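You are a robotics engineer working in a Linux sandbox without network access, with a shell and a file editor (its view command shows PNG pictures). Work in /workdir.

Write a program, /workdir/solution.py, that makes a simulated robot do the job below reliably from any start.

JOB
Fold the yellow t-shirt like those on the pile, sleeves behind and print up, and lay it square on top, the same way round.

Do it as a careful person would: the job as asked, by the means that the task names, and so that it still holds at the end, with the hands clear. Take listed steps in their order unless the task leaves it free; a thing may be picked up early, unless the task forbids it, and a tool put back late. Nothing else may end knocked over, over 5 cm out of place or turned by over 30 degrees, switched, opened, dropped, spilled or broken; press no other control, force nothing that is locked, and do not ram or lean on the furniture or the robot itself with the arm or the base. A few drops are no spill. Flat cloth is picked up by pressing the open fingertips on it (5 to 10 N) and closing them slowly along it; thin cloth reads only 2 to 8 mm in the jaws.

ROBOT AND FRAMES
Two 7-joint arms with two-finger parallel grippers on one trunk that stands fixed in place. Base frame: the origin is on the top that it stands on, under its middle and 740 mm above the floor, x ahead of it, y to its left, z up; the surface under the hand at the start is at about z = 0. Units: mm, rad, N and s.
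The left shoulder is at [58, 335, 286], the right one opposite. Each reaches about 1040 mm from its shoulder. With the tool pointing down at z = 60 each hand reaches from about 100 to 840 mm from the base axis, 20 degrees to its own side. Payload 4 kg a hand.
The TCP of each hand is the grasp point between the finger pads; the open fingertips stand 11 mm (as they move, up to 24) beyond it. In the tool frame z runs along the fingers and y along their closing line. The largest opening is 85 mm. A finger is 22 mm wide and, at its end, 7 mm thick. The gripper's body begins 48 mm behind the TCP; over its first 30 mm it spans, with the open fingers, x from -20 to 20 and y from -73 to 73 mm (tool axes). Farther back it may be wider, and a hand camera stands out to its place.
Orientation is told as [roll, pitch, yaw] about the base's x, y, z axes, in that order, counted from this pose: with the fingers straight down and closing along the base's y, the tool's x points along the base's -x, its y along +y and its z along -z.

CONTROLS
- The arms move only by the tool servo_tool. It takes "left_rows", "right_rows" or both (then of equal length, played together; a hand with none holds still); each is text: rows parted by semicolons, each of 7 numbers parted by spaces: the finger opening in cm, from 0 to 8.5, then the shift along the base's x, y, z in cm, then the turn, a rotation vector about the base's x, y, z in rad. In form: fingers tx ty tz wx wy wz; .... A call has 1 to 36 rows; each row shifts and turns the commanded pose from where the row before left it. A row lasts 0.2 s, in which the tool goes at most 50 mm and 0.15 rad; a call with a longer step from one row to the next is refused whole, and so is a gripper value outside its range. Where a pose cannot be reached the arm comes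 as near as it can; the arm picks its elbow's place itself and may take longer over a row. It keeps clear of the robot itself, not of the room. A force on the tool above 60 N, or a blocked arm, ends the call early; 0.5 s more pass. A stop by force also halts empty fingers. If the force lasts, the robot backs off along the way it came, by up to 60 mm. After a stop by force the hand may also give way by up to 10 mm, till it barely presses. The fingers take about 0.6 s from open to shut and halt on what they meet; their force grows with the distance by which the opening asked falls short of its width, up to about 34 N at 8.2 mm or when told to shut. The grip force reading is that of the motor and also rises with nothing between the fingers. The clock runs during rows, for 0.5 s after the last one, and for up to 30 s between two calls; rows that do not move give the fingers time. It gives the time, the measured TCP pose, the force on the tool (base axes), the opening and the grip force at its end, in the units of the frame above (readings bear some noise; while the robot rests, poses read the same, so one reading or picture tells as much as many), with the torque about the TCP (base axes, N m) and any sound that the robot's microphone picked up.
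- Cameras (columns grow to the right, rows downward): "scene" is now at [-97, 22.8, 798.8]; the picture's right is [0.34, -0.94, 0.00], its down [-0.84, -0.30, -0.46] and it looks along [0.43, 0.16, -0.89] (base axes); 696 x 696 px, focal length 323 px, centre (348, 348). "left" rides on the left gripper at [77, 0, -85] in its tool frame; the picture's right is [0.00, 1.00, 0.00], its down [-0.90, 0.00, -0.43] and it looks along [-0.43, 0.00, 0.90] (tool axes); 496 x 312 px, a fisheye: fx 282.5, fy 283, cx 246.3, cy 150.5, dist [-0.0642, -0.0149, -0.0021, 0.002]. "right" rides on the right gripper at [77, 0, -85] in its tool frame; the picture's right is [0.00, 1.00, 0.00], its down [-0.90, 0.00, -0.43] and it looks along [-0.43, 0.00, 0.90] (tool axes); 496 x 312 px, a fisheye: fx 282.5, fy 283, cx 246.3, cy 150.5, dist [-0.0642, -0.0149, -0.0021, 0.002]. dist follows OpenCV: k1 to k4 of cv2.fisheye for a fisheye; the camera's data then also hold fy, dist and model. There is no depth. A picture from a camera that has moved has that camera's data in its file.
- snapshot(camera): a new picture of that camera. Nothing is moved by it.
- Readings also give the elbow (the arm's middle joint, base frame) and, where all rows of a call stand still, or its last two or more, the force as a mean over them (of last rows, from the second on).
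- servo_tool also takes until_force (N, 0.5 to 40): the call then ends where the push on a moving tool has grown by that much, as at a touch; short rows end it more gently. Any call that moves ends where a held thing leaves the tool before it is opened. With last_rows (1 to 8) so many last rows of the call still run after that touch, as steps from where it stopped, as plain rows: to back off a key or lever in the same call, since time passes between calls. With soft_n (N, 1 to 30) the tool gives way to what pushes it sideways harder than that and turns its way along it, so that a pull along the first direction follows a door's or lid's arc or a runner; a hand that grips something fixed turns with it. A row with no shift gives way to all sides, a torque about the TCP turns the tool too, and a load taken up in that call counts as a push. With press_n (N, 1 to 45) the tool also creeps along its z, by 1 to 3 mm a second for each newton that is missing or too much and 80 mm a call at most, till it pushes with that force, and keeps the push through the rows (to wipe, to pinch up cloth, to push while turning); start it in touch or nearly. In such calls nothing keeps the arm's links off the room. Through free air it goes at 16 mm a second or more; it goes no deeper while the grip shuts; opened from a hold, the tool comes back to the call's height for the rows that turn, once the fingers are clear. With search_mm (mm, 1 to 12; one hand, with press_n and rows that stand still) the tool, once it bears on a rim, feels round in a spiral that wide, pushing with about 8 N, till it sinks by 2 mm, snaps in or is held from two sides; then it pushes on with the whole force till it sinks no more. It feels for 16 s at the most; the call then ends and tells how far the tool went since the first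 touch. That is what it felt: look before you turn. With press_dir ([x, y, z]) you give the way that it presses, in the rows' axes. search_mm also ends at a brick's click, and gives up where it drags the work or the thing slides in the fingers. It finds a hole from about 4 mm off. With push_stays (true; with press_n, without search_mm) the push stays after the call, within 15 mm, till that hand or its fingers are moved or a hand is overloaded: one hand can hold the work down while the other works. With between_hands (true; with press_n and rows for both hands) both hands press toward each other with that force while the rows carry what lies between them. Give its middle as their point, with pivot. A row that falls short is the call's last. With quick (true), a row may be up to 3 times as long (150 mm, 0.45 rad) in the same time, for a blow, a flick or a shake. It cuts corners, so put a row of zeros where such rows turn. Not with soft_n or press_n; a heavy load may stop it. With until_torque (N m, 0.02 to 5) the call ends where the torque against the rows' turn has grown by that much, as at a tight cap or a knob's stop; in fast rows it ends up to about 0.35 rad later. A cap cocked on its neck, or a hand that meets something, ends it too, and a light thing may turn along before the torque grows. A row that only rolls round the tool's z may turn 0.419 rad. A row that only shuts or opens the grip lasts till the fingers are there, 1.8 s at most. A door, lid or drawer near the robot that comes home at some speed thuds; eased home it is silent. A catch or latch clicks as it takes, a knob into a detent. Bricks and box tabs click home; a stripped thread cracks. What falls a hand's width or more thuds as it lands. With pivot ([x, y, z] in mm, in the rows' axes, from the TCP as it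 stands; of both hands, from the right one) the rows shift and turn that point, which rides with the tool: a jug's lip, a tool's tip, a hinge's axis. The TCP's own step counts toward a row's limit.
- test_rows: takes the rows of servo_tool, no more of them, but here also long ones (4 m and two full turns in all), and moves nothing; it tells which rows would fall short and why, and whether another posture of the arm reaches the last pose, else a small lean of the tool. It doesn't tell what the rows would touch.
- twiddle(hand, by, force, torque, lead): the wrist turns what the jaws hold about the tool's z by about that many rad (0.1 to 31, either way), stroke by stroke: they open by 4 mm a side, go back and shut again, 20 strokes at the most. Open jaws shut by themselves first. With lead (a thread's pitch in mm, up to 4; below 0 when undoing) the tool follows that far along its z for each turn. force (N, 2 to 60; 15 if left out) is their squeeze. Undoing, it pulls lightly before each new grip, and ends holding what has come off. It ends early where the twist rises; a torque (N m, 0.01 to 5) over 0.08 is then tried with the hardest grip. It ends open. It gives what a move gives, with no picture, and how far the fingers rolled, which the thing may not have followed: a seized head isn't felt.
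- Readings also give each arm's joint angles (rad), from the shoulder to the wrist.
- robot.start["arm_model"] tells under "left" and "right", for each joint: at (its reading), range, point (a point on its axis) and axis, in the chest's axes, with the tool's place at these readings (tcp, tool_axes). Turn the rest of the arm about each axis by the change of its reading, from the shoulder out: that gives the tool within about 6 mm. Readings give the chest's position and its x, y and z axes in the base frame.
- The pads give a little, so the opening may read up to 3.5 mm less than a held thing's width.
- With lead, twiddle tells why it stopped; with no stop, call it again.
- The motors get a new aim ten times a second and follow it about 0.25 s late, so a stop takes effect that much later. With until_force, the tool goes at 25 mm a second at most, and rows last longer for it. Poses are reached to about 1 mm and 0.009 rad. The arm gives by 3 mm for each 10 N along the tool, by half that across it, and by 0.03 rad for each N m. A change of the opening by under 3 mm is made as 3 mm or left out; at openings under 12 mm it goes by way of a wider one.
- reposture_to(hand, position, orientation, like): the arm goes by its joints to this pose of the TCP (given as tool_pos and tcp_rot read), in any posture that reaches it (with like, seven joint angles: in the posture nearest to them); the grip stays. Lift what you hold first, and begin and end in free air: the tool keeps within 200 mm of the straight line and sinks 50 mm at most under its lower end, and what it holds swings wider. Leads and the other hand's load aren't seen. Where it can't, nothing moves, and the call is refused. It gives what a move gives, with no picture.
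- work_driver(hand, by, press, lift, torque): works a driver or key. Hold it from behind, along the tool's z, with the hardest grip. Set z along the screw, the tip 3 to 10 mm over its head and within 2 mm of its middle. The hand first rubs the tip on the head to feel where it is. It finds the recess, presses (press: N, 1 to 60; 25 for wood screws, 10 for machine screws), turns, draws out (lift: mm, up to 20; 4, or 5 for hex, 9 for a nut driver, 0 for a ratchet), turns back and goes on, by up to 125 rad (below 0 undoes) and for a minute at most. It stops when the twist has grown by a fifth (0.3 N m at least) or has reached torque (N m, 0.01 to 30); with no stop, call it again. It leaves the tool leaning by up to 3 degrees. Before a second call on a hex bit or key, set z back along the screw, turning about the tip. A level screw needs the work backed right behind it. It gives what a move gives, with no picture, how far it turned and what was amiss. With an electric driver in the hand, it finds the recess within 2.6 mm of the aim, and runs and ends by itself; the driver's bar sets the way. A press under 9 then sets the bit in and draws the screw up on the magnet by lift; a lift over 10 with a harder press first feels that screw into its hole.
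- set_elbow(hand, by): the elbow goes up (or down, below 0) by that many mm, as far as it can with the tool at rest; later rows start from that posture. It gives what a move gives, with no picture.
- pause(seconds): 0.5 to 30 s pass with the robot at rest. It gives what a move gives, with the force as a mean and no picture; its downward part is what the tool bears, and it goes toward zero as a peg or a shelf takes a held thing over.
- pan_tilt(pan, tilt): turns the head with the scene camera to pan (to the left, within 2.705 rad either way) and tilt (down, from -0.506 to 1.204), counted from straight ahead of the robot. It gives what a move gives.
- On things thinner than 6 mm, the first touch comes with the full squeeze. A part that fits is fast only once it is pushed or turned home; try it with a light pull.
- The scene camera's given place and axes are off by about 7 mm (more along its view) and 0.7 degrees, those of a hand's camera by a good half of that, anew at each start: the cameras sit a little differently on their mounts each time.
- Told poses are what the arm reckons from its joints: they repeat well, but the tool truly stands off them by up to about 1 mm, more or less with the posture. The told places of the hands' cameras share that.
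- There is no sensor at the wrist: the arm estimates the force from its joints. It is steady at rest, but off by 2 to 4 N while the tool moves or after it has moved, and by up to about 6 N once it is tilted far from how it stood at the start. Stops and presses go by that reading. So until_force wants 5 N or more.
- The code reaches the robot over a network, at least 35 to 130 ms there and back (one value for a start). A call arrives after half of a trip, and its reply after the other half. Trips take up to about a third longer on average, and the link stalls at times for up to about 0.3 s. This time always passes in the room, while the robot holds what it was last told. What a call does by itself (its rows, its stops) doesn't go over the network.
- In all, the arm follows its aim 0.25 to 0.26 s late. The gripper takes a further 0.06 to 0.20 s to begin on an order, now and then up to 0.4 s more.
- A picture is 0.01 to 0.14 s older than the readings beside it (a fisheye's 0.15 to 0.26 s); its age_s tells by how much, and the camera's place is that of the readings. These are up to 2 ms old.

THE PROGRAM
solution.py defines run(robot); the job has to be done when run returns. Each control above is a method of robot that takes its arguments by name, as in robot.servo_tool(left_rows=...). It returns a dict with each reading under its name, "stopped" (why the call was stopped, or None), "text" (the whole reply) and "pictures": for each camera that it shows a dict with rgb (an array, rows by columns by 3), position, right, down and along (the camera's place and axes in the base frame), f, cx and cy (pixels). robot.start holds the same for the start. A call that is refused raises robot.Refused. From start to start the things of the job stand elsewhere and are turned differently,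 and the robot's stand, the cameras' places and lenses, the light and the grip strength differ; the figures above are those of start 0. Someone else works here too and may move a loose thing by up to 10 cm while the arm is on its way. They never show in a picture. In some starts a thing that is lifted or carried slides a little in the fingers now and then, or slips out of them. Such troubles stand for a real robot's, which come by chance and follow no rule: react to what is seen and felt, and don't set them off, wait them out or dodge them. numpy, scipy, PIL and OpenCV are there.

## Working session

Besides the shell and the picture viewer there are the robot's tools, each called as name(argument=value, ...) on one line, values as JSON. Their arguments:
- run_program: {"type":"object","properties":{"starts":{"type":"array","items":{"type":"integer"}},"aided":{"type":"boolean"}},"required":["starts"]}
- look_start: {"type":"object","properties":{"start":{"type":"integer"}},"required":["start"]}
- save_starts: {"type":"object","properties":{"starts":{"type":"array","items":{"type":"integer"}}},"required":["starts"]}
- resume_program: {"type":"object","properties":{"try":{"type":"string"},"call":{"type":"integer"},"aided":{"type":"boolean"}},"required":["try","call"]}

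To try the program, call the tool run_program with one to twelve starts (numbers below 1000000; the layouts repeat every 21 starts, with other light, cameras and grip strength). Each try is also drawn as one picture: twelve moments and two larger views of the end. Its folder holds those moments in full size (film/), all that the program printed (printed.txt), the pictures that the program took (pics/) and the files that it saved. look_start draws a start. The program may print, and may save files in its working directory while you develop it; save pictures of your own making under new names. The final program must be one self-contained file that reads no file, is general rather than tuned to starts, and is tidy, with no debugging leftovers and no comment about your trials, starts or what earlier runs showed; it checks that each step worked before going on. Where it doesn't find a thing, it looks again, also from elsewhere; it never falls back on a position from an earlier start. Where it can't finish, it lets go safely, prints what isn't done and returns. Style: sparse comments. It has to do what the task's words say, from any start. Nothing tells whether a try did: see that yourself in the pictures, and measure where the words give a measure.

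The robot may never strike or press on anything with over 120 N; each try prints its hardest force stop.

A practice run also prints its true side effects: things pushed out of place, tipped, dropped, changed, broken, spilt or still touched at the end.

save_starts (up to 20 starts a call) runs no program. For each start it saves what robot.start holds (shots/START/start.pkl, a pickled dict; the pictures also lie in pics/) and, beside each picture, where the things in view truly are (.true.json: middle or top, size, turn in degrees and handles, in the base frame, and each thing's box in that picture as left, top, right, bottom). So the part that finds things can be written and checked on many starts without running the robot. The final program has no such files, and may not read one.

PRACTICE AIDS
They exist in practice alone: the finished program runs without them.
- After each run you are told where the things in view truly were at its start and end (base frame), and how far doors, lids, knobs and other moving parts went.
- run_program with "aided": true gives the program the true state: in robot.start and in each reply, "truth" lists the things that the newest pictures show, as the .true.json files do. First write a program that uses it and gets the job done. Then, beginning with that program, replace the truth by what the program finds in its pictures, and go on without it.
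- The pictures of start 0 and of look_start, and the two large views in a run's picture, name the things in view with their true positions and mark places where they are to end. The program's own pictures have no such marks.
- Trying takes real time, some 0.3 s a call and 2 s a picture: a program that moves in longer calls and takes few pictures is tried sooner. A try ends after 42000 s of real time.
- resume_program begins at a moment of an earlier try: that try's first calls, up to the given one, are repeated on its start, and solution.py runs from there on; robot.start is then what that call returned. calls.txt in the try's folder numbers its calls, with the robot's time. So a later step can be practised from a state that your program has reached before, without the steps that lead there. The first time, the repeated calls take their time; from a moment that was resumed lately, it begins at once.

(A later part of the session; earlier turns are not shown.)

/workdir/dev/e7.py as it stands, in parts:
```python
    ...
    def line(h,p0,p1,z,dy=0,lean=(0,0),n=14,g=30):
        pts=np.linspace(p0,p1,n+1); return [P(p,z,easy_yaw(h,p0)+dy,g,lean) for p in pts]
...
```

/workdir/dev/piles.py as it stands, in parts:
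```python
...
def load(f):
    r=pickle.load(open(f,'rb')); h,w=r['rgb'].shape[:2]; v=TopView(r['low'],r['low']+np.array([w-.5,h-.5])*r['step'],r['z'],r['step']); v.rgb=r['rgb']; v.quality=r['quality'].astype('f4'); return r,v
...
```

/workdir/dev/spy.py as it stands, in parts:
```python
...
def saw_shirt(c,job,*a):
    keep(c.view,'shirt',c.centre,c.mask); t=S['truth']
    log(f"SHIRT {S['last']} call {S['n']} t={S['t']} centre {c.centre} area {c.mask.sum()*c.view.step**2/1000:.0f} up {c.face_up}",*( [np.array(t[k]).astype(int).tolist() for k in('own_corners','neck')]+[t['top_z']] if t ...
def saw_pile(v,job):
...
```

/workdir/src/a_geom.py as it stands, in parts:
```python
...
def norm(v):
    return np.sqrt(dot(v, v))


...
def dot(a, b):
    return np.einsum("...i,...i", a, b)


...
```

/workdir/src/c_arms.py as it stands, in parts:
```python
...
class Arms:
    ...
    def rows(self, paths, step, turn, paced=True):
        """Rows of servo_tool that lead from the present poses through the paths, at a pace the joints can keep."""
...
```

View /workdir/v/a.png

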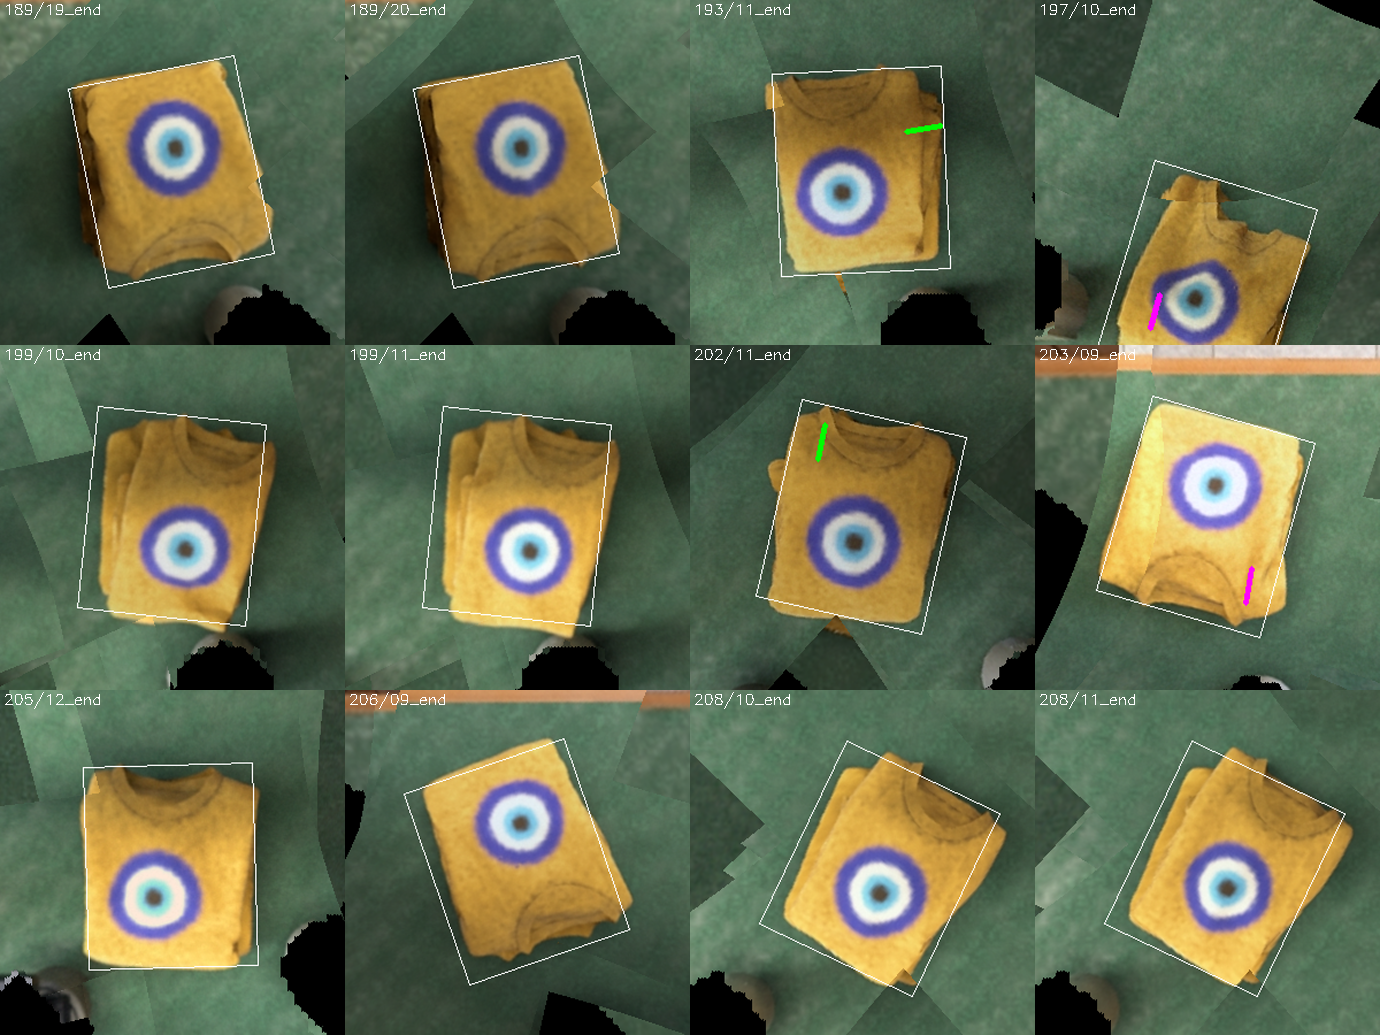

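View /workdir/v/b.png

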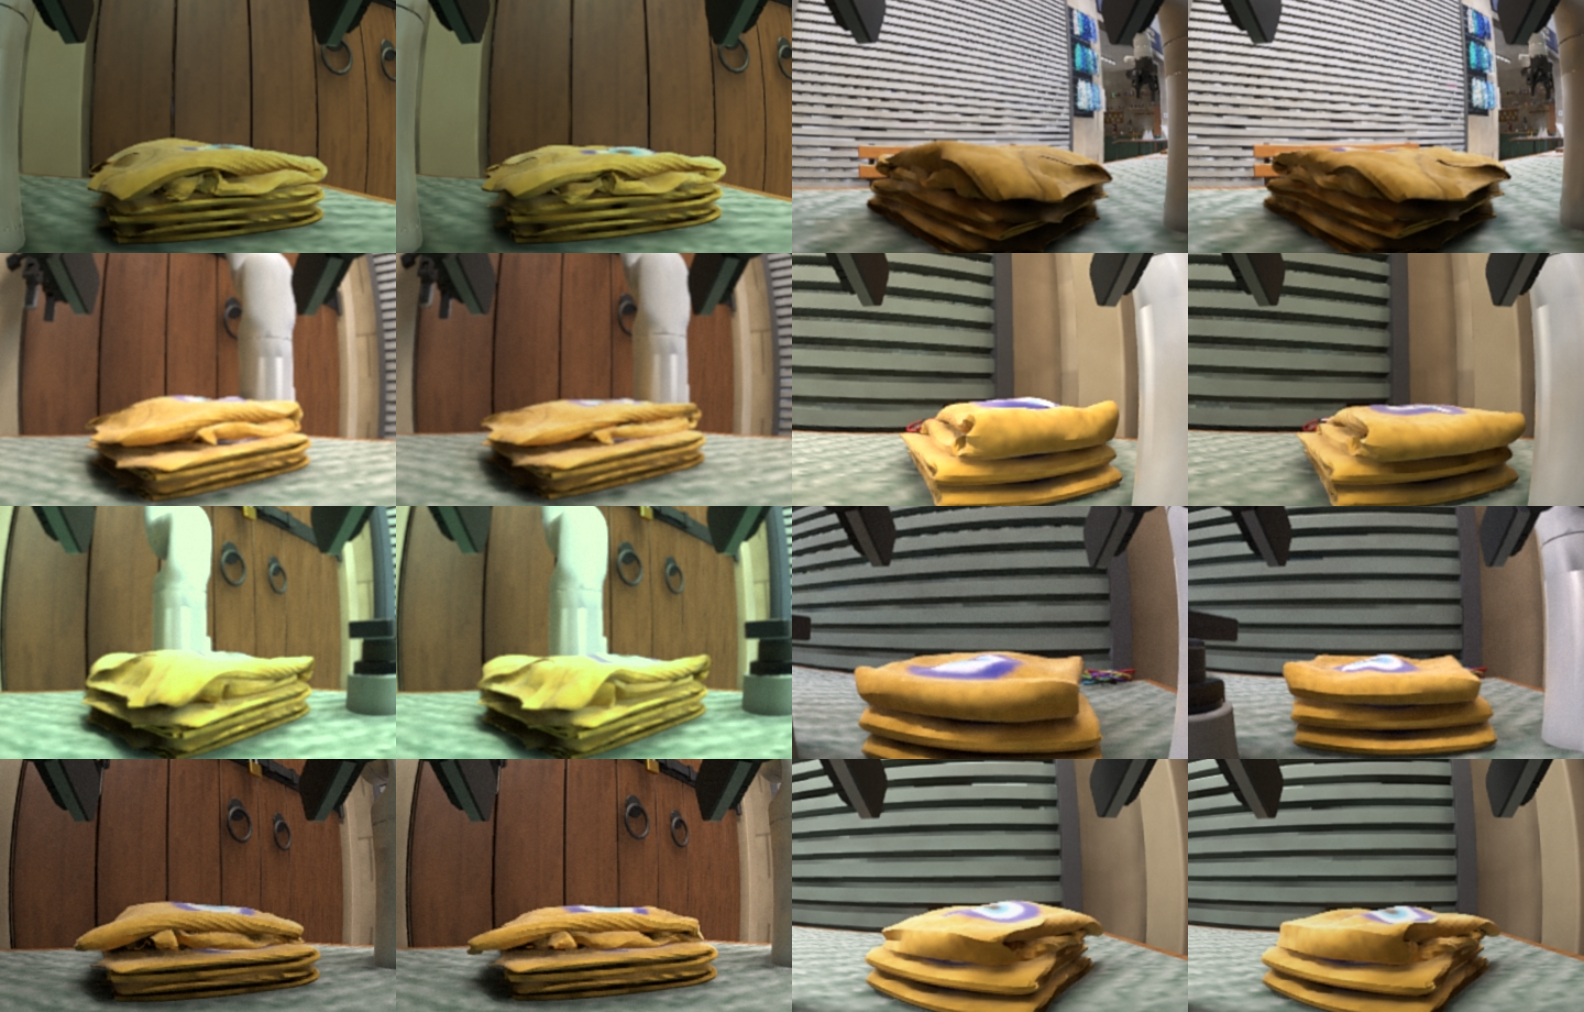

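```bash
cd /workdir; for d in runs/021_start*; do echo "-- $d"; grep -E "HANG|RESULT" $d/log.txt | cut -c1-150; done; python3 dev/show.py -1.1 4 runs/021_start189/18_shirt.pkl runs/021_start193/10_shirt.pkl runs/021_start197/09_shirt.pkl runs/021_start199/09_shirt.pkl runs/021_start200/08_shirt.pkl runs/021_start202/10_shirt.pkl runs/021_start203/08_shirt.pkl runs/021_start205/11_shirt.pkl runs/021_start206/08_shirt.pkl runs/021_start208/09_shirt.pkl runs/021_start189/08_shirt.pkl runs/021_start204/08_shirt.pkl
```

```text
-- runs/021_start189
HANG shut bar 128 z 7 [-11 185  -5] [ 20 184  -5] [45 99 13] [49 84  9] [  4 178  -5]
HANG hang bar 129 z 287 [ -45    6 -209] [  57   23 -193] [  45   11 -127] [  54    1 -115] [   9  -16 -201]
HANG over bar 127 z 292 [ -45    7 -209] [  59   25 -191] [  43   11 -129] [  51   -3 -127] [   5  -22 -200]
HANG end bar 128 z 55 [ -47 -170  -10] [  68 -161   -5] [  52 -118    2] [  62 -130   11] [  17 -189  -11]
== RESULT 19_end fault 0.30 [ 7.9 11.6] 2.5 box [[-86, 90], [100, 88], [71, -110], [-75, -102]] own [[63, 74], [-53, 78], [-40, 33], [-49, 46]] neck [
== RESULT 20_end fault 0.33 [ 9.3 12.1] 1.0 box [[-85, 94], [100, 90], [72, -112], [-75, -102]] own [[66, 75], [-52, 82], [-40, 35], [-49, 48]] neck [
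-- runs/021_start193
HANG shut bar 122 z 7 [ -13 -178   -2] [ -24 -164    6] [ 59 -88   6] [  9 -78   5] [  -9 -171   -5]
HANG hang bar 117 z 284 [  21   -1 -202] [ -54   -9 -194] [  77    0 -121] [  23    7 -116] [  21   27 -205]
HANG over bar 124 z 289 [  23   -6 -204] [ -57    0 -195] [  69   -1 -136] [  11    2 -120] [   8   32 -204]
HANG end bar 128 z 58 [ 20 163  -9] [-77 167 -10] [ 59 106   3] [  6 110  -2] [ 13 192 -14]
== RESULT 11_end fault 9.72 [21.5 13.8] -83.5 box [[-64, 110], [95, 104], [77, -101], [-65, -94]] own [[32, 77], [-65, 87], [67, 19], [13, 25]] neck [
-- runs/021_start195
-- runs/021_start197
HANG shut bar 120 z 8 [  -2 -178   -3] [ -37 -172   -4] [  3 -80  28] [ 35 -74  12] [   1 -177   -6]
HANG hang bar 121 z 291 [  49  -15 -200] [ -30  -13 -197] [  18  -31 -100] [  36   -6 -102] [  -2   19 -202]
HANG over bar 119 z 298 [  48   -6 -203] [ -47   -7 -209] [   9  -27 -116] [  32   -5 -113] [  23   41 -197]
HANG end bar 120 z 56 [ 51 175 -53] [-68 160 -47] [ -3  86 -51] [ 23 103 -42] [  5 187 -54]
== RESULT 10_end fault 5.20 [ -12.  -108.9] 0.5 box [[68, 224], [78, 28], [-62, 8], [-106, 198]] own [[36, 229], [-85, 202], [-13, 138], [11, 142]] ne
-- runs/021_start199
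HANG shut bar 98 z 9 [   9 -171   -5] [ -42 -175   -4] [ 57 -88  11] [   7 -109    5] [ -14 -176   -7]
HANG hang bar 94 z 291 [   4  -23 -187] [ -52  -25 -199] [  59  -13 -120] [   2   -1 -141] [ -18    4 -203]
HANG over bar 96 z 296 [   9  -17 -190] [ -54  -11 -204] [  55  -13 -128] [  -5    6 -147] [ -26   17 -205]
HANG end bar 97 z 57 [ -4 139 -11] [-63 140  -7] [38 78 -5] [-14 131  -4] [-46 188 -14]
== RESULT 10_end fault 0.66 [-18.3   3.9] 5.0 box [[41, 104], [62, -108], [-70, -116], [-100, 98]] own [[-4, 48], [-64, 49], [38, -15], [-15, 40]] nec
== RESULT 11_end fault 0.65 [-17.  -0.] 4.5 box [[47, 103], [63, -115], [-73, -127], [-100, 99]] own [[-4, 48], [-67, 49], [38, -15], [-16, 41]] neck 
-- runs/021_start200
-- runs/021_start202
HANG shut bar 118 z 8 [  16 -177   -3] [  -7 -183    1] [  2 -71  15] [  22 -119    4] [ -10 -178   -6]
HANG hang bar 123 z 280 [  17  -16 -192] [ -35  -17 -198] [  1 -14 -94] [  19   -3 -148] [ -11   11 -204]
HANG over bar 119 z 284 [  25   -7 -193] [ -41  -20 -205] [  1 -13 -97] [  18    0 -151] [ -10   19 -205]
HANG end bar 119 z 56 [ 36 156  -7] [-47 167 -10] [ 1 92 -1] [ 25 137   8] [ -8 189 -13]
== RESULT 11_end fault 1.13 [2.2 7.8] 2.0 box [[95, 88], [68, -123], [-80, -89], [-69, 98]] own [[56, 58], [-24, 79], [15, -1], [43, 41]] neck [16, 96
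-- runs/021_start203
HANG shut bar 133 z 7 [ -8 176   1] [ 25 166  -3] [ -6 124   8] [ 2 95 -2] [-13 176  -5]
HANG hang bar 135 z 285 [ -13   19 -191] [  27   14 -190] [   0   15 -149] [   9  -11 -124] [  -9  -17 -206]
HANG over bar 134 z 289 [ -17    9 -195] [  41    1 -193] [   6   11 -154] [  15  -14 -127] [  -8  -29 -205]
HANG end bar 134 z 56 [ -31 -170    5] [  45 -169    1] [  11 -142    0] [  11 -123   12] [  -7 -188  -12]
== RESULT 09_end fault 1.10 [0.8 1.7] 5.5 box [[101, 77], [77, -109], [-82, -108], [-91, 92]] own [[29, 81], [-48, 79], [-13, 52], [-13, 33]] neck [5,
-- runs/021_start204
-- runs/021_start205
HANG shut bar 132 z 7 [   1 -193   -5] [ -19 -181   -5] [ 41 -68   5] [  3 -65  12] [  18 -165   -5]
HANG hang bar 140 z 273 [   8  -29 -201] [ -39  -10 -199] [  44  -12 -112] [  4 -11 -96] [  10   13 -195]
HANG over bar 137 z 278 [  10  -20 -206] [ -46   -5 -200] [  42   -9 -119] [   3   -8 -101] [   7   17 -196]
HANG end bar 137 z 58 [ 15 158 -12] [-43 163  -9] [ 51 102  -6] [ 7 94 -5] [  5 175 -15]
== RESULT 12_end fault 0.96 [18.   4.3] -5.0 box [[79, 103], [88, -91], [-67, -105], [-98, 77]] own [[13, 76], [-46, 78], [50, 22], [7, 11]] neck [2, 
== RESULT 13_end fault 0.86 [16.9  5. ] -5.0 box [[80, 101], [87, -91], [-68, -111], [-96, 82]] own [[14, 82], [-46, 81], [49, 23], [8, 11]] neck [2, 
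-- runs/021_start206
HANG shut bar 131 z 7 [-15 171   0] [ 29 160   0] [28 97  8] [-5 75  8] [-20 175  -5]
HANG hang bar 132 z 294 [ -41   18 -200] [  31   30 -181] [  23   -4 -130] [  -9    5 -106] [ -19   -8 -201]
HANG over bar 131 z 299 [ -47   19 -201] [  44   27 -185] [  21   -9 -138] [ -10    4 -112] [ -18  -14 -202]
HANG end bar 131 z 55 [ -57 -175   -9] [  50 -147    5] [  17 -133   17] [ -13 -113    2] [ -25 -181  -12]
== RESULT 09_end fault 0.76 [17.2 -3.2] -6.5 box [[-75, 85], [112, 79], [74, -121], [-75, -103]] own [[64, 81], [-45, 59], [-13, 42], [16, 19]] neck [
== RESULT 10_end fault 0.99 [16.3 -3.4] -8.5 box [[-73, 86], [115, 79], [75, -120], [-76, -103]] own [[67, 86], [-44, 62], [-9, 41], [17, 15]] neck [3
-- runs/021_start208
HANG shut bar 109 z 8 [   8 -171   -4] [ -65 -152    5] [  -4 -107   22] [ 36 -93  10] [   0 -175   -6]
HANG hang bar 115 z 285 [  12  -19 -196] [ -59  -11 -188] [  -9  -20 -146] [  27   -2 -138] [ -11   19 -205]
HANG over bar 112 z 291 [  26  -18 -203] [ -68  -15 -198] [ -13  -21 -155] [  23   -1 -148] [  -7   18 -206]
HANG end bar 113 z 57 [ 20 161  -3] [-82 144  -9] [-27 131  -7] [ 12 143   3] [-34 196 -10]
== RESULT 10_end fault 0.99 [-11.4  13. ] -8.5 box [[52, 120], [68, -89], [-67, -104], [-107, 100]] own [[22, 75], [-81, 61], [-27, 46], [12, 57]] nec
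== RESULT 11_end fault 1.05 [-11.8  18.9] -9.0 box [[56, 125], [68, -92], [-65, -104], [-107, 104]] own [[22, 83], [-83, 67], [-27, 48], [13, 61]] nec
```

View /workdir/v/a.png

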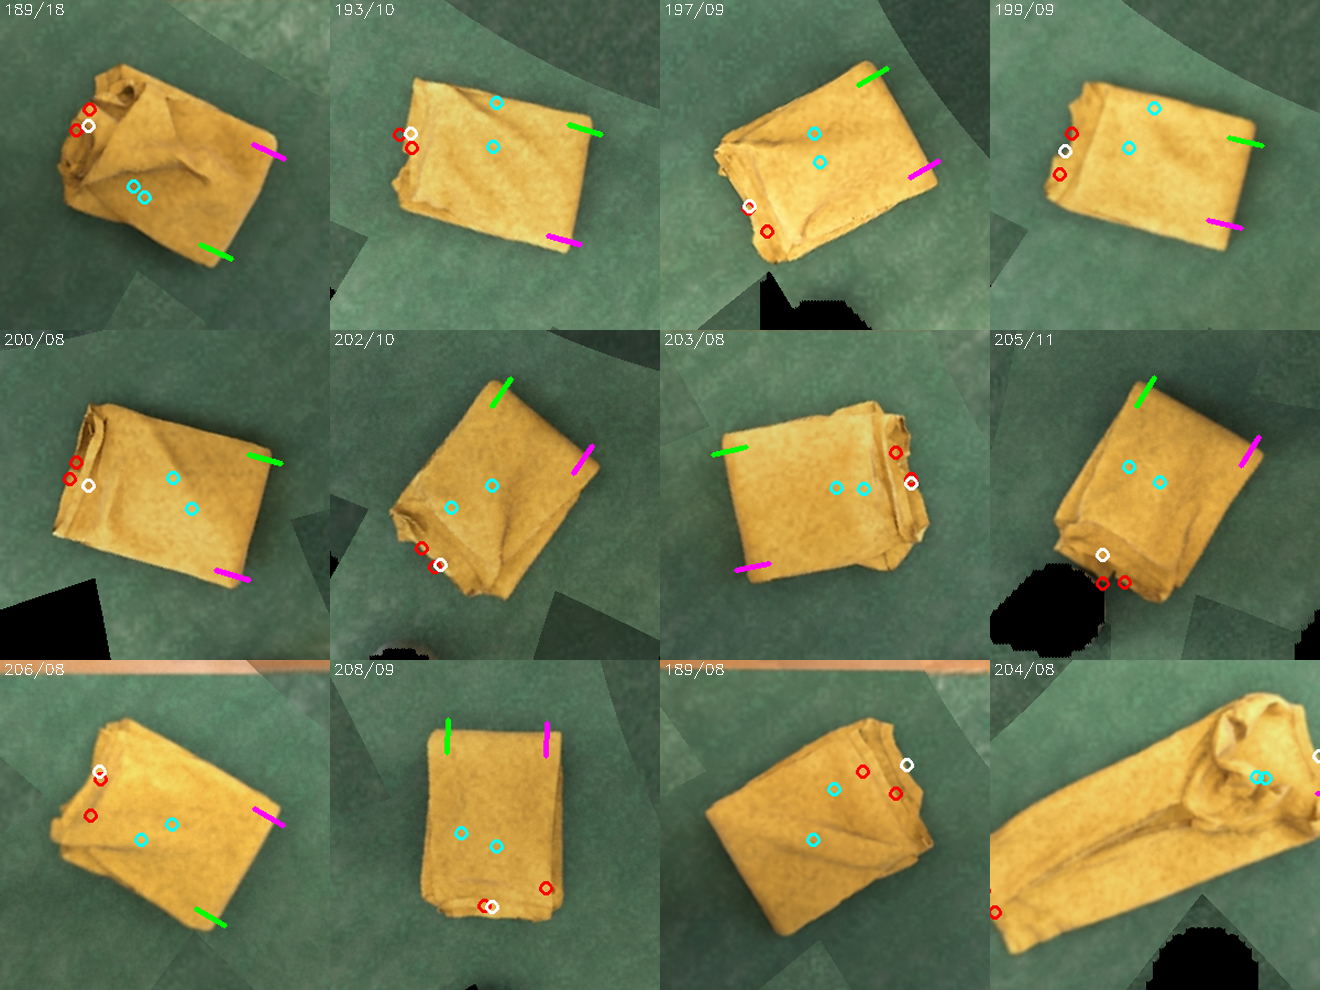

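```bash
cd /workdir; grep -n -A45 "== stackings" runs/021_start197/log.txt | cut -c1-210 | head -75; grep -B8 -A6 "other arm" runs/021_start200/log.txt | cut -c1-260 | tail -22; ls runs/021_start197/pics | tail -32 | tr '\n' ' '
```

```text
170:== stackings call 207
171-PLAN call 208 cpu 6.3 l [311.3 -37.8] -> [ 156.2 -506.7] maxlean 1.01 r [206.7 -96.5] -> [ 121.6 -621.7] maxlean 0.18 costs 7.0 [ 15   7  17 999  13  11   7  14 999  12  17 756   9 999 999  14 999 999]
172-  [209] t=586.5 (3959) 14q l:[321 -53  92] y1.5 q7 -1.2 l[-0.1 -0.1] el17 w38.4 F1 r:[ 217 -114   92] y-0.4 q7 -1.1 l[0.1 0. ] el53 w38.1 F2 
173-  [210] t=587.5 (3978) 2 l:[320 -55  11] y1.5 q7 -1.1 l[-0.2 -0.1] el34 w38.4 F2 r:[ 216 -112    7] y-0.4 q7 -1.2 l[-0.  0.] el61 w38.1 F6 
174-  [211] t=590.1 (4111) 10p l:[312 -40  10] y1.5 q7 -1.1 l[-0.2 -0.1] el35 w6.8 F10 r:[207 -98   7] y-0.5 q7 -1.2 l[ 0. -0.] el61 w8.0 F12 
175-HANG shut bar 120 z 8 [  -2 -178   -3] [ -37 -172   -4] [  3 -80  28] [ 35 -74  12] [   1 -177   -6]
176-  [213] t=593.9 (4269) 15 l:[239  91 291] y1.4 q7 -1.2 l[-0.1 -0.1] el5 w4.4 F1 r:[135  30 292] y-0.8 q7 -1.0 l[0.1 0.1] el22 w7.7 F1 
177-HANG hang bar 121 z 291 [  49  -15 -200] [ -30  -13 -197] [  18  -31 -100] [  36   -6 -102] [  -2   19 -202]
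178-  [215] t=601.1 (4513) 32 l:[ 368 -571  303] y2.5 q7 -2.2 l[ 0.1 -1. ] el16 w3.6 F4 r:[ 335 -685  293] y2.2 q7 1.7 l[-0. -0.] el177 w7.1 F2 
179-HANG over bar 119 z 298 [  48   -6 -203] [ -47   -7 -209] [   9  -27 -116] [  32   -5 -113] [  23   41 -197]
180-  [217] t=605.0 (4655) 16 l:[ 156 -507   58] y2.7 q7 -2.4 l[-0.2 -0.5] el13 w3.6 F3 r:[ 122 -622   54] y2.6 q7 1.5 l[-0.1 -0. ] el210 w7.7 F5 
181-HANG end bar 120 z 56 [ 51 175 -53] [-68 160 -47] [ -3  86 -51] [ 23 103 -42] [  5 187 -54]
182-  [219] t=607.0 (4713) 5 l:[ 131 -499  146] y2.8 q7 -2.5 l[-0.3 -0.5] el10 w23.6 F2 r:[  96 -614  141] y2.7 q7 1.8 l[-0.1 -0. ] el198 w24.5 F2 
183-  [220] t=612.8 (4723) 22q l:[449 329 201] y-0.0 q7 0.0 l[0. 0.] el1 w84.8 F1 r:[ 359 -582  201] y0.0 q7 -0.3 l[0. 0.] el82 w85.2 F3 
184-  [221] repos right q3 2.30 -> 0.03 
185-== drawings call 221
186-PLAN call 222 cpu 0.1 r [ 140.8 -564.8] -> [ -21.8 -515.1] maxlean 0.18 costs 0.0 [0]
187-  [223] t=622.2 (4738) 4q r:[ 124 -561  133] y-0.6 q7 -0.5 l[0. 0.] el8 w38.1 F2 
188-  [224] t=624.2 (4765) 3 r:[ 122 -559   50] y-0.6 q7 -0.1 l[0.  0.1] el29 w38.1 F2 
189-  [225] t=626.9 (4837) 10p r:[ 138 -564   46] y-0.6 q7 -0.2 l[0.  0.1] el30 w2.4 F11 
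190-  [226] t=629.9 (4938) 12 r:[ -21 -515   51] y0.1 q7 0.6 l[0.1 0.1] el37 w2.0 F3 
191-  [227] t=631.8 (4977) 6 r:[ -47 -507  141] y0.2 q7 0.2 l[ 0. -0.] el9 w24.0 F2 
192-  [228] t=634.3 (4980) 9q r:[ 359 -581  199] y0.0 q7 -0.1 l[0. 0.] el33 w85.2 F2 
193-  [230] t=636.6 (4985) 6q r:[  -8 -541  266] y-0.0 q7 -0.1 l[ 0. -0.] el37 w85.2 F1 
194-  [232] t=639.2 (4990) 4q r:[ 114 -523  265] y-0.6 q7 -0.6 l[-0.  0.] el1 w85.2 F2 
195-  [234] t=641.8 (4995) 4q r:[ 357 -581  201] y0.0 q7 -0.1 l[0. 0.] el44 w85.2 F2 
196-  [235] repos right q3 -0.41 -> -0.02 
197-== RESULT 10_end fault 5.20 [ -12.  -108.9] 0.5 box [[68, 224], [78, 28], [-62, 8], [-106, 198]] own [[36, 229], [-85, 202], [-13, 138], [11, 142]] neck [-22, 210] top 72.0
198-== O call 235
199-== t1 call 235 
200-LAY 1.8:[ 514. -382.]@120 1.8:[ 474. -422.]@120 1.9:[374.  -2.]@-75
201-PLAN call 236 cpu 8.5 r [  14.2 -480.4] -> [373.8  -2. ] maxlean 0.37 costs 14.0 [ 15  14  15 165 999 999 999 999 999 999 999 999 999 999 999 999]
202-  [237] t=656.3 (5024) 7q r:[  34 -478  135] y0.2 q7 0.2 l[0.  0.2] el10 w37.6 F2 
203-  [238] t=657.6 (5037) 3 r:[  32 -480   53] y0.3 q7 0.4 l[-0.   0.4] el59 w38.1 F5 
204-  [239] t=660.2 (5106) 10p r:[  15 -481   52] y0.4 q7 0.4 l[-0.   0.4] el62 w6.0 F11 
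205-  [240] t=668.8 (5224) 36 r:[ 399 -103   89] y-2.1 q7 -2.5 l[-0. -0.] el103 w3.2 F2 
206-  [241] t=670.0 (5247) 3 r:[374  -3   9] y-2.3 q7 -2.8 l[-0. -0.] el92 w3.2 F6 
207-  [242] t=672.4 (5278) 5 r:[363  33  97] y-2.4 q7 -2.7 l[-0.  0.] el79 w24.0 F3 
208-  [243] t=676.7 (5284) 18q r:[ 358 -582  201] y0.0 q7 -0.2 l[-0.  0.] el63 w85.2 F2 
209-  [244] repos right q3 -0.56 -> 0.02 
210-  [247] t=682.7 (5295) 7q r:[-107 -529  256] y0.6 q7 0.4 l[-0.  0.] el50 w85.2 F2 
211-  [249] t=686.0 (5301) 7q r:[ 357 -581  201] y-0.0 q7 0.0 l[-0. -0.] el4 w85.2 F2 
212-PILE [ -46. -513.] 348.0 match 0.39 r 45.1 off [-1.7 42.5] -1.0
213-SPOT inf/999 [ 404. -279.] @120 short 0 place 2 2 x cpu 22
214-SPOT inf/999 [ 424. -139.] @120 short 0 place 4 1 x cpu 23
215-SPOT inf/999 [424. 235.] @-120 short 0 place 4 1 x cpu 23
SHIRT 08_shirt call 139 t=359.0 centre [304.6 415.5] area 37 up False [[340, 515, 8], [321, 523, 2], [323, 405, 27], [288, 384, 16]] [314, 501, 2] 46.0
  [141] t=363.7 (4319) 13q l:[213 -80 254] y0.0 q7 -0.3 l[ 0.1 -0.2] el88 w85.3 F1 
  [143] t=368.1 (4328) 13q l:[359 579 200] y0.0 q7 -0.0 l[-0. -0.] el10 w85.3 F2 
PILE [221.6 -78.2] 0.0 match 0.60 r 46.4 off [-1.8 35.4] 0.0
== stackings call 143
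PLAN call 144 cpu 26.3 l [348.6 319.6] -> [137.7  -9.9] maxlean 0.45 r [217.  355.9] -> [ 137.2 -146.4] maxlean 0.67 costs 8.0 [999 999 472 999 999 999 999 561 999 999 999 839 999 999 999 805 999 999 999 999 999 999 999 999  13 999  13  18 999 999  19 999   8 
  [145] t=399.1 (4401) 18q l:[345 308  92] y-0.2 q7 0.1 l[-0.3 -0. ] el59 w37.6 F27 r:[217 338  93] y-1.7 q7 -1.7 l[-0.1  0.1] el29 w38.0 F27 
  [146] t=400.0 (4418) 2 l:[348 301  12] y-0.2 q7 -0.1 l[-0.2  0. ] el63 w37.6 F48 r:[216 319  14] y-1.7 q7 -1.7 l[-0.1 -0. ] el31 w38.0 F45 
  [147] t=401.7 (4483) 1 l:[341 297   9] y-0.2 q7 -0.3 l[-0.2  0. ] el98 w37.6 F3 r:[206 296  16] y-1.7 q7 -1.6 l[-0.1 -0.1] el31 w38.9 F4 STOPPED stopped in row 1 (right hand): the arm was blocked (hand on the other arm); the commanded pose is now the measure
  [148] t=402.7 (4513) 2 l:[341 299  99] y-0.2 q7 -0.2 l[-0.2  0.1] el92 w37.6 F5 r:[207 292 102] y-1.6 q7 -1.6 l[-0.1 -0.1] el25 w38.0 F2 
  [149] repos left q3 -0.60 -> 0.00 
  [150] t=408.2 (4523) 5q l:[359 581 200] y0.0 q7 0.1 l[0. 0.] el28 w85.3 F2 
  [151] repos left q3 0.37 -> 0.04 
  [152] t=414.4 (4533) 16q r:[ 448 -370  199] y0.0 q7 -0.0 l[0. 0.] el10 w85.3 F2 
  [155] t=416.5 (4538) 4q l:[296 312 305] y-0.0 q7 0.1 l[0. 0.] el25 w85.3 F1 
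211_left.json 211_left.png 220_scene.json 220_scene.png 222_left.json 222_left.png 224_scene.json 224_scene.png 226_right.json 226_right.png 228_right.json 228_right.png 235_scene.json 235_scene.png 237_scene.json 237_scene.png 239_scene.json 239_scene.png 241_scene.json 241_scene.png 252_scene.json 252_scene.png 254_right.json 254_right.png 256_right.json 256_right.png 269_scene.json 269_scene.png 270_scene.json 270_scene.png 272_right.json 272_right.png 
```

```bash
cd /workdir; ls runs/021_start197/pics | grep png | tr '\n' ' '; ls runs/021_start197/film; python3 - <<'E'
import cv2,numpy as np
d='/workdir/runs/021_start197/pics/'
ims=[]
for n in ('235_scene','237_scene','239_scene','241_scene','252_scene','269_scene'):
    im=cv2.imread(d+n+'.png'); im=cv2.resize(im[300:696,380:696],None,fx=1.3,fy=1.3); cv2.putText(im,n,(5,20),0,.7,(255,255,255),2); ims.append(im)
a=np.vstack([np.hstack(ims[:3]),np.hstack(ims[3:])])
b=np.hstack([cv2.imread(d+n+'.png') for n in ('254_right','256_right')]); b=cv2.resize(b,(a.shape[1],int(b.shape[0]*a.shape[1]/b.shape[1])))
cv2.imwrite('/workdir/v/a.png',np.vstack([a,b]))
E
```

```text
000_left.png 000_right.png 000_scene.png 004_scene.png 006_right.png 008_right.png 011_scene.png 012_scene.png 013_scene.png 015_right.png 018_right.png 112_scene.png 114_left.png 126_scene.png 127_scene.png 129_right.png 131_right.png 134_scene.png 136_left.png 147_scene.png 148_scene.png 150_right.png 152_right.png 155_scene.png 157_left.png 171_scene.png 172_scene.png 174_right.png 176_right.png 179_scene.png 181_right.png 183_right.png 197_scene.png 199_right.png 209_scene.png 211_left.png 220_scene.png 222_left.png 224_scene.png 226_right.png 228_right.png 235_scene.png 237_scene.png 239_scene.png 241_scene.png 252_scene.png 254_right.png 256_right.png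 269_scene.png 270_scene.png 272_right.png 00_0s.png
01_16s.png
02_144s.png
03_259s.png
04_353s.png
05_420s.png
06_506s.png
07_601s.png
08_679s.png
09_880s.png
10_1068s.png
11_1212s.png
```

View /workdir/v/a.png

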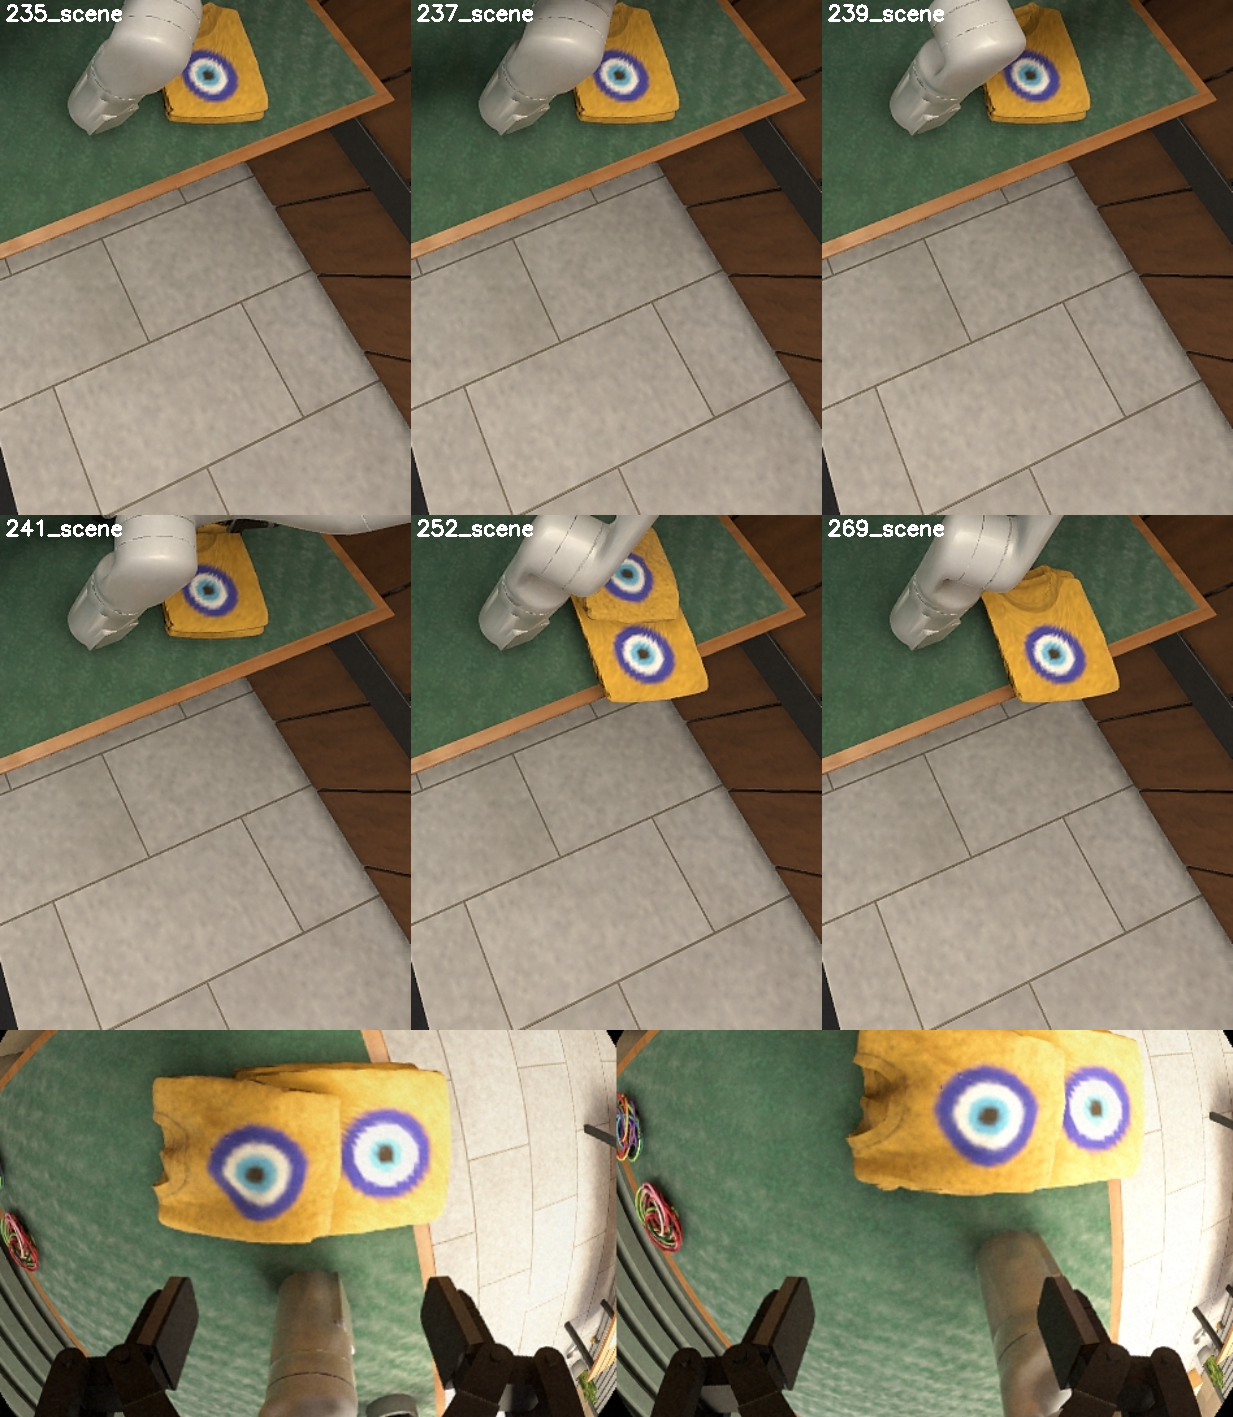

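```bash
cd /workdir; cat > dev/stages.py <<'E'
# stages.py RUN start:first ... -> v/a.png: flat, F1, strip, packet (rows) turned collar up
import sys,pickle,cv2,numpy as np,glob
run=sys.argv[1]; rows=[]; sc=float(sys.argv[2])
for a in sys.argv[3:]:
    s,k=a.split(':'); k=int(k); ims=[]
    for j in range(4):
        f=glob.glob(f'/workdir/runs/{run}_start{s}/{k+j:02d}_shirt.pkl')
        w=(500,380,260,260)[j]
        if not f: ims.append(np.zeros((int(480*sc),int(w*sc),3),'u1')); continue
        r=pickle.load(open(f[0],'rb')); t=r['truth']
        if j==0:
            h=np.array(t['own_corners'])[:2,:2].mean(0); n=np.array(t['neck'][:2]); v=(n-h)/np.linalg.norm(n-h); u=np.array([-v[1],v[0]])
        u0=(-250,-130,-130,-130)[j]
        U,V=np.meshgrid(u0+np.arange(int(w*sc))/sc,460-np.arange(int(480*sc))/sc)
        P=((h+U[...,None]*u+V[...,None]*v-r['low'])/r['step']).astype('f4'); im=cv2.remap(r['rgb'][...,::-1].copy(),P[...,0],P[...,1],cv2.INTER_CUBIC)
        px=lambda p:(int((np.dot(np.array(p[:2])-h,u)-u0)*sc),int((460-np.dot(np.array(p[:2])-h,v))*sc))
        for i,p in enumerate(t['own_corners']+[t['neck']]): cv2.circle(im,px(p),3,[(0,0,255),(0,0,255),(255,255,0),(255,255,0),(255,255,255)][i],1)
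        for hd,at,out,end in r['marks']: cv2.line(im,px(at),px(at+out*38),(0,255,0) if hd=='left' else (255,0,255),2)
        cv2.putText(im,f'{s}/{k+j}',(3,14),0,.45,(255,255,255),1); ims.append(im)
    rows.append(np.hstack(ims))
if len(rows)%2: rows.append(rows[0]*0)
cv2.imwrite('/workdir/v/a.png',np.vstack([np.hstack(rows[i:i+2]) for i in range(0,len(rows),2)]) if sc<.7 else np.vstack(rows))
E
python3 dev/stages.py 021 0.62 189:5 189:15 193:7 199:6 202:7 203:5 204:5 205:8 206:5 208:6
```

```text
(no output)
```

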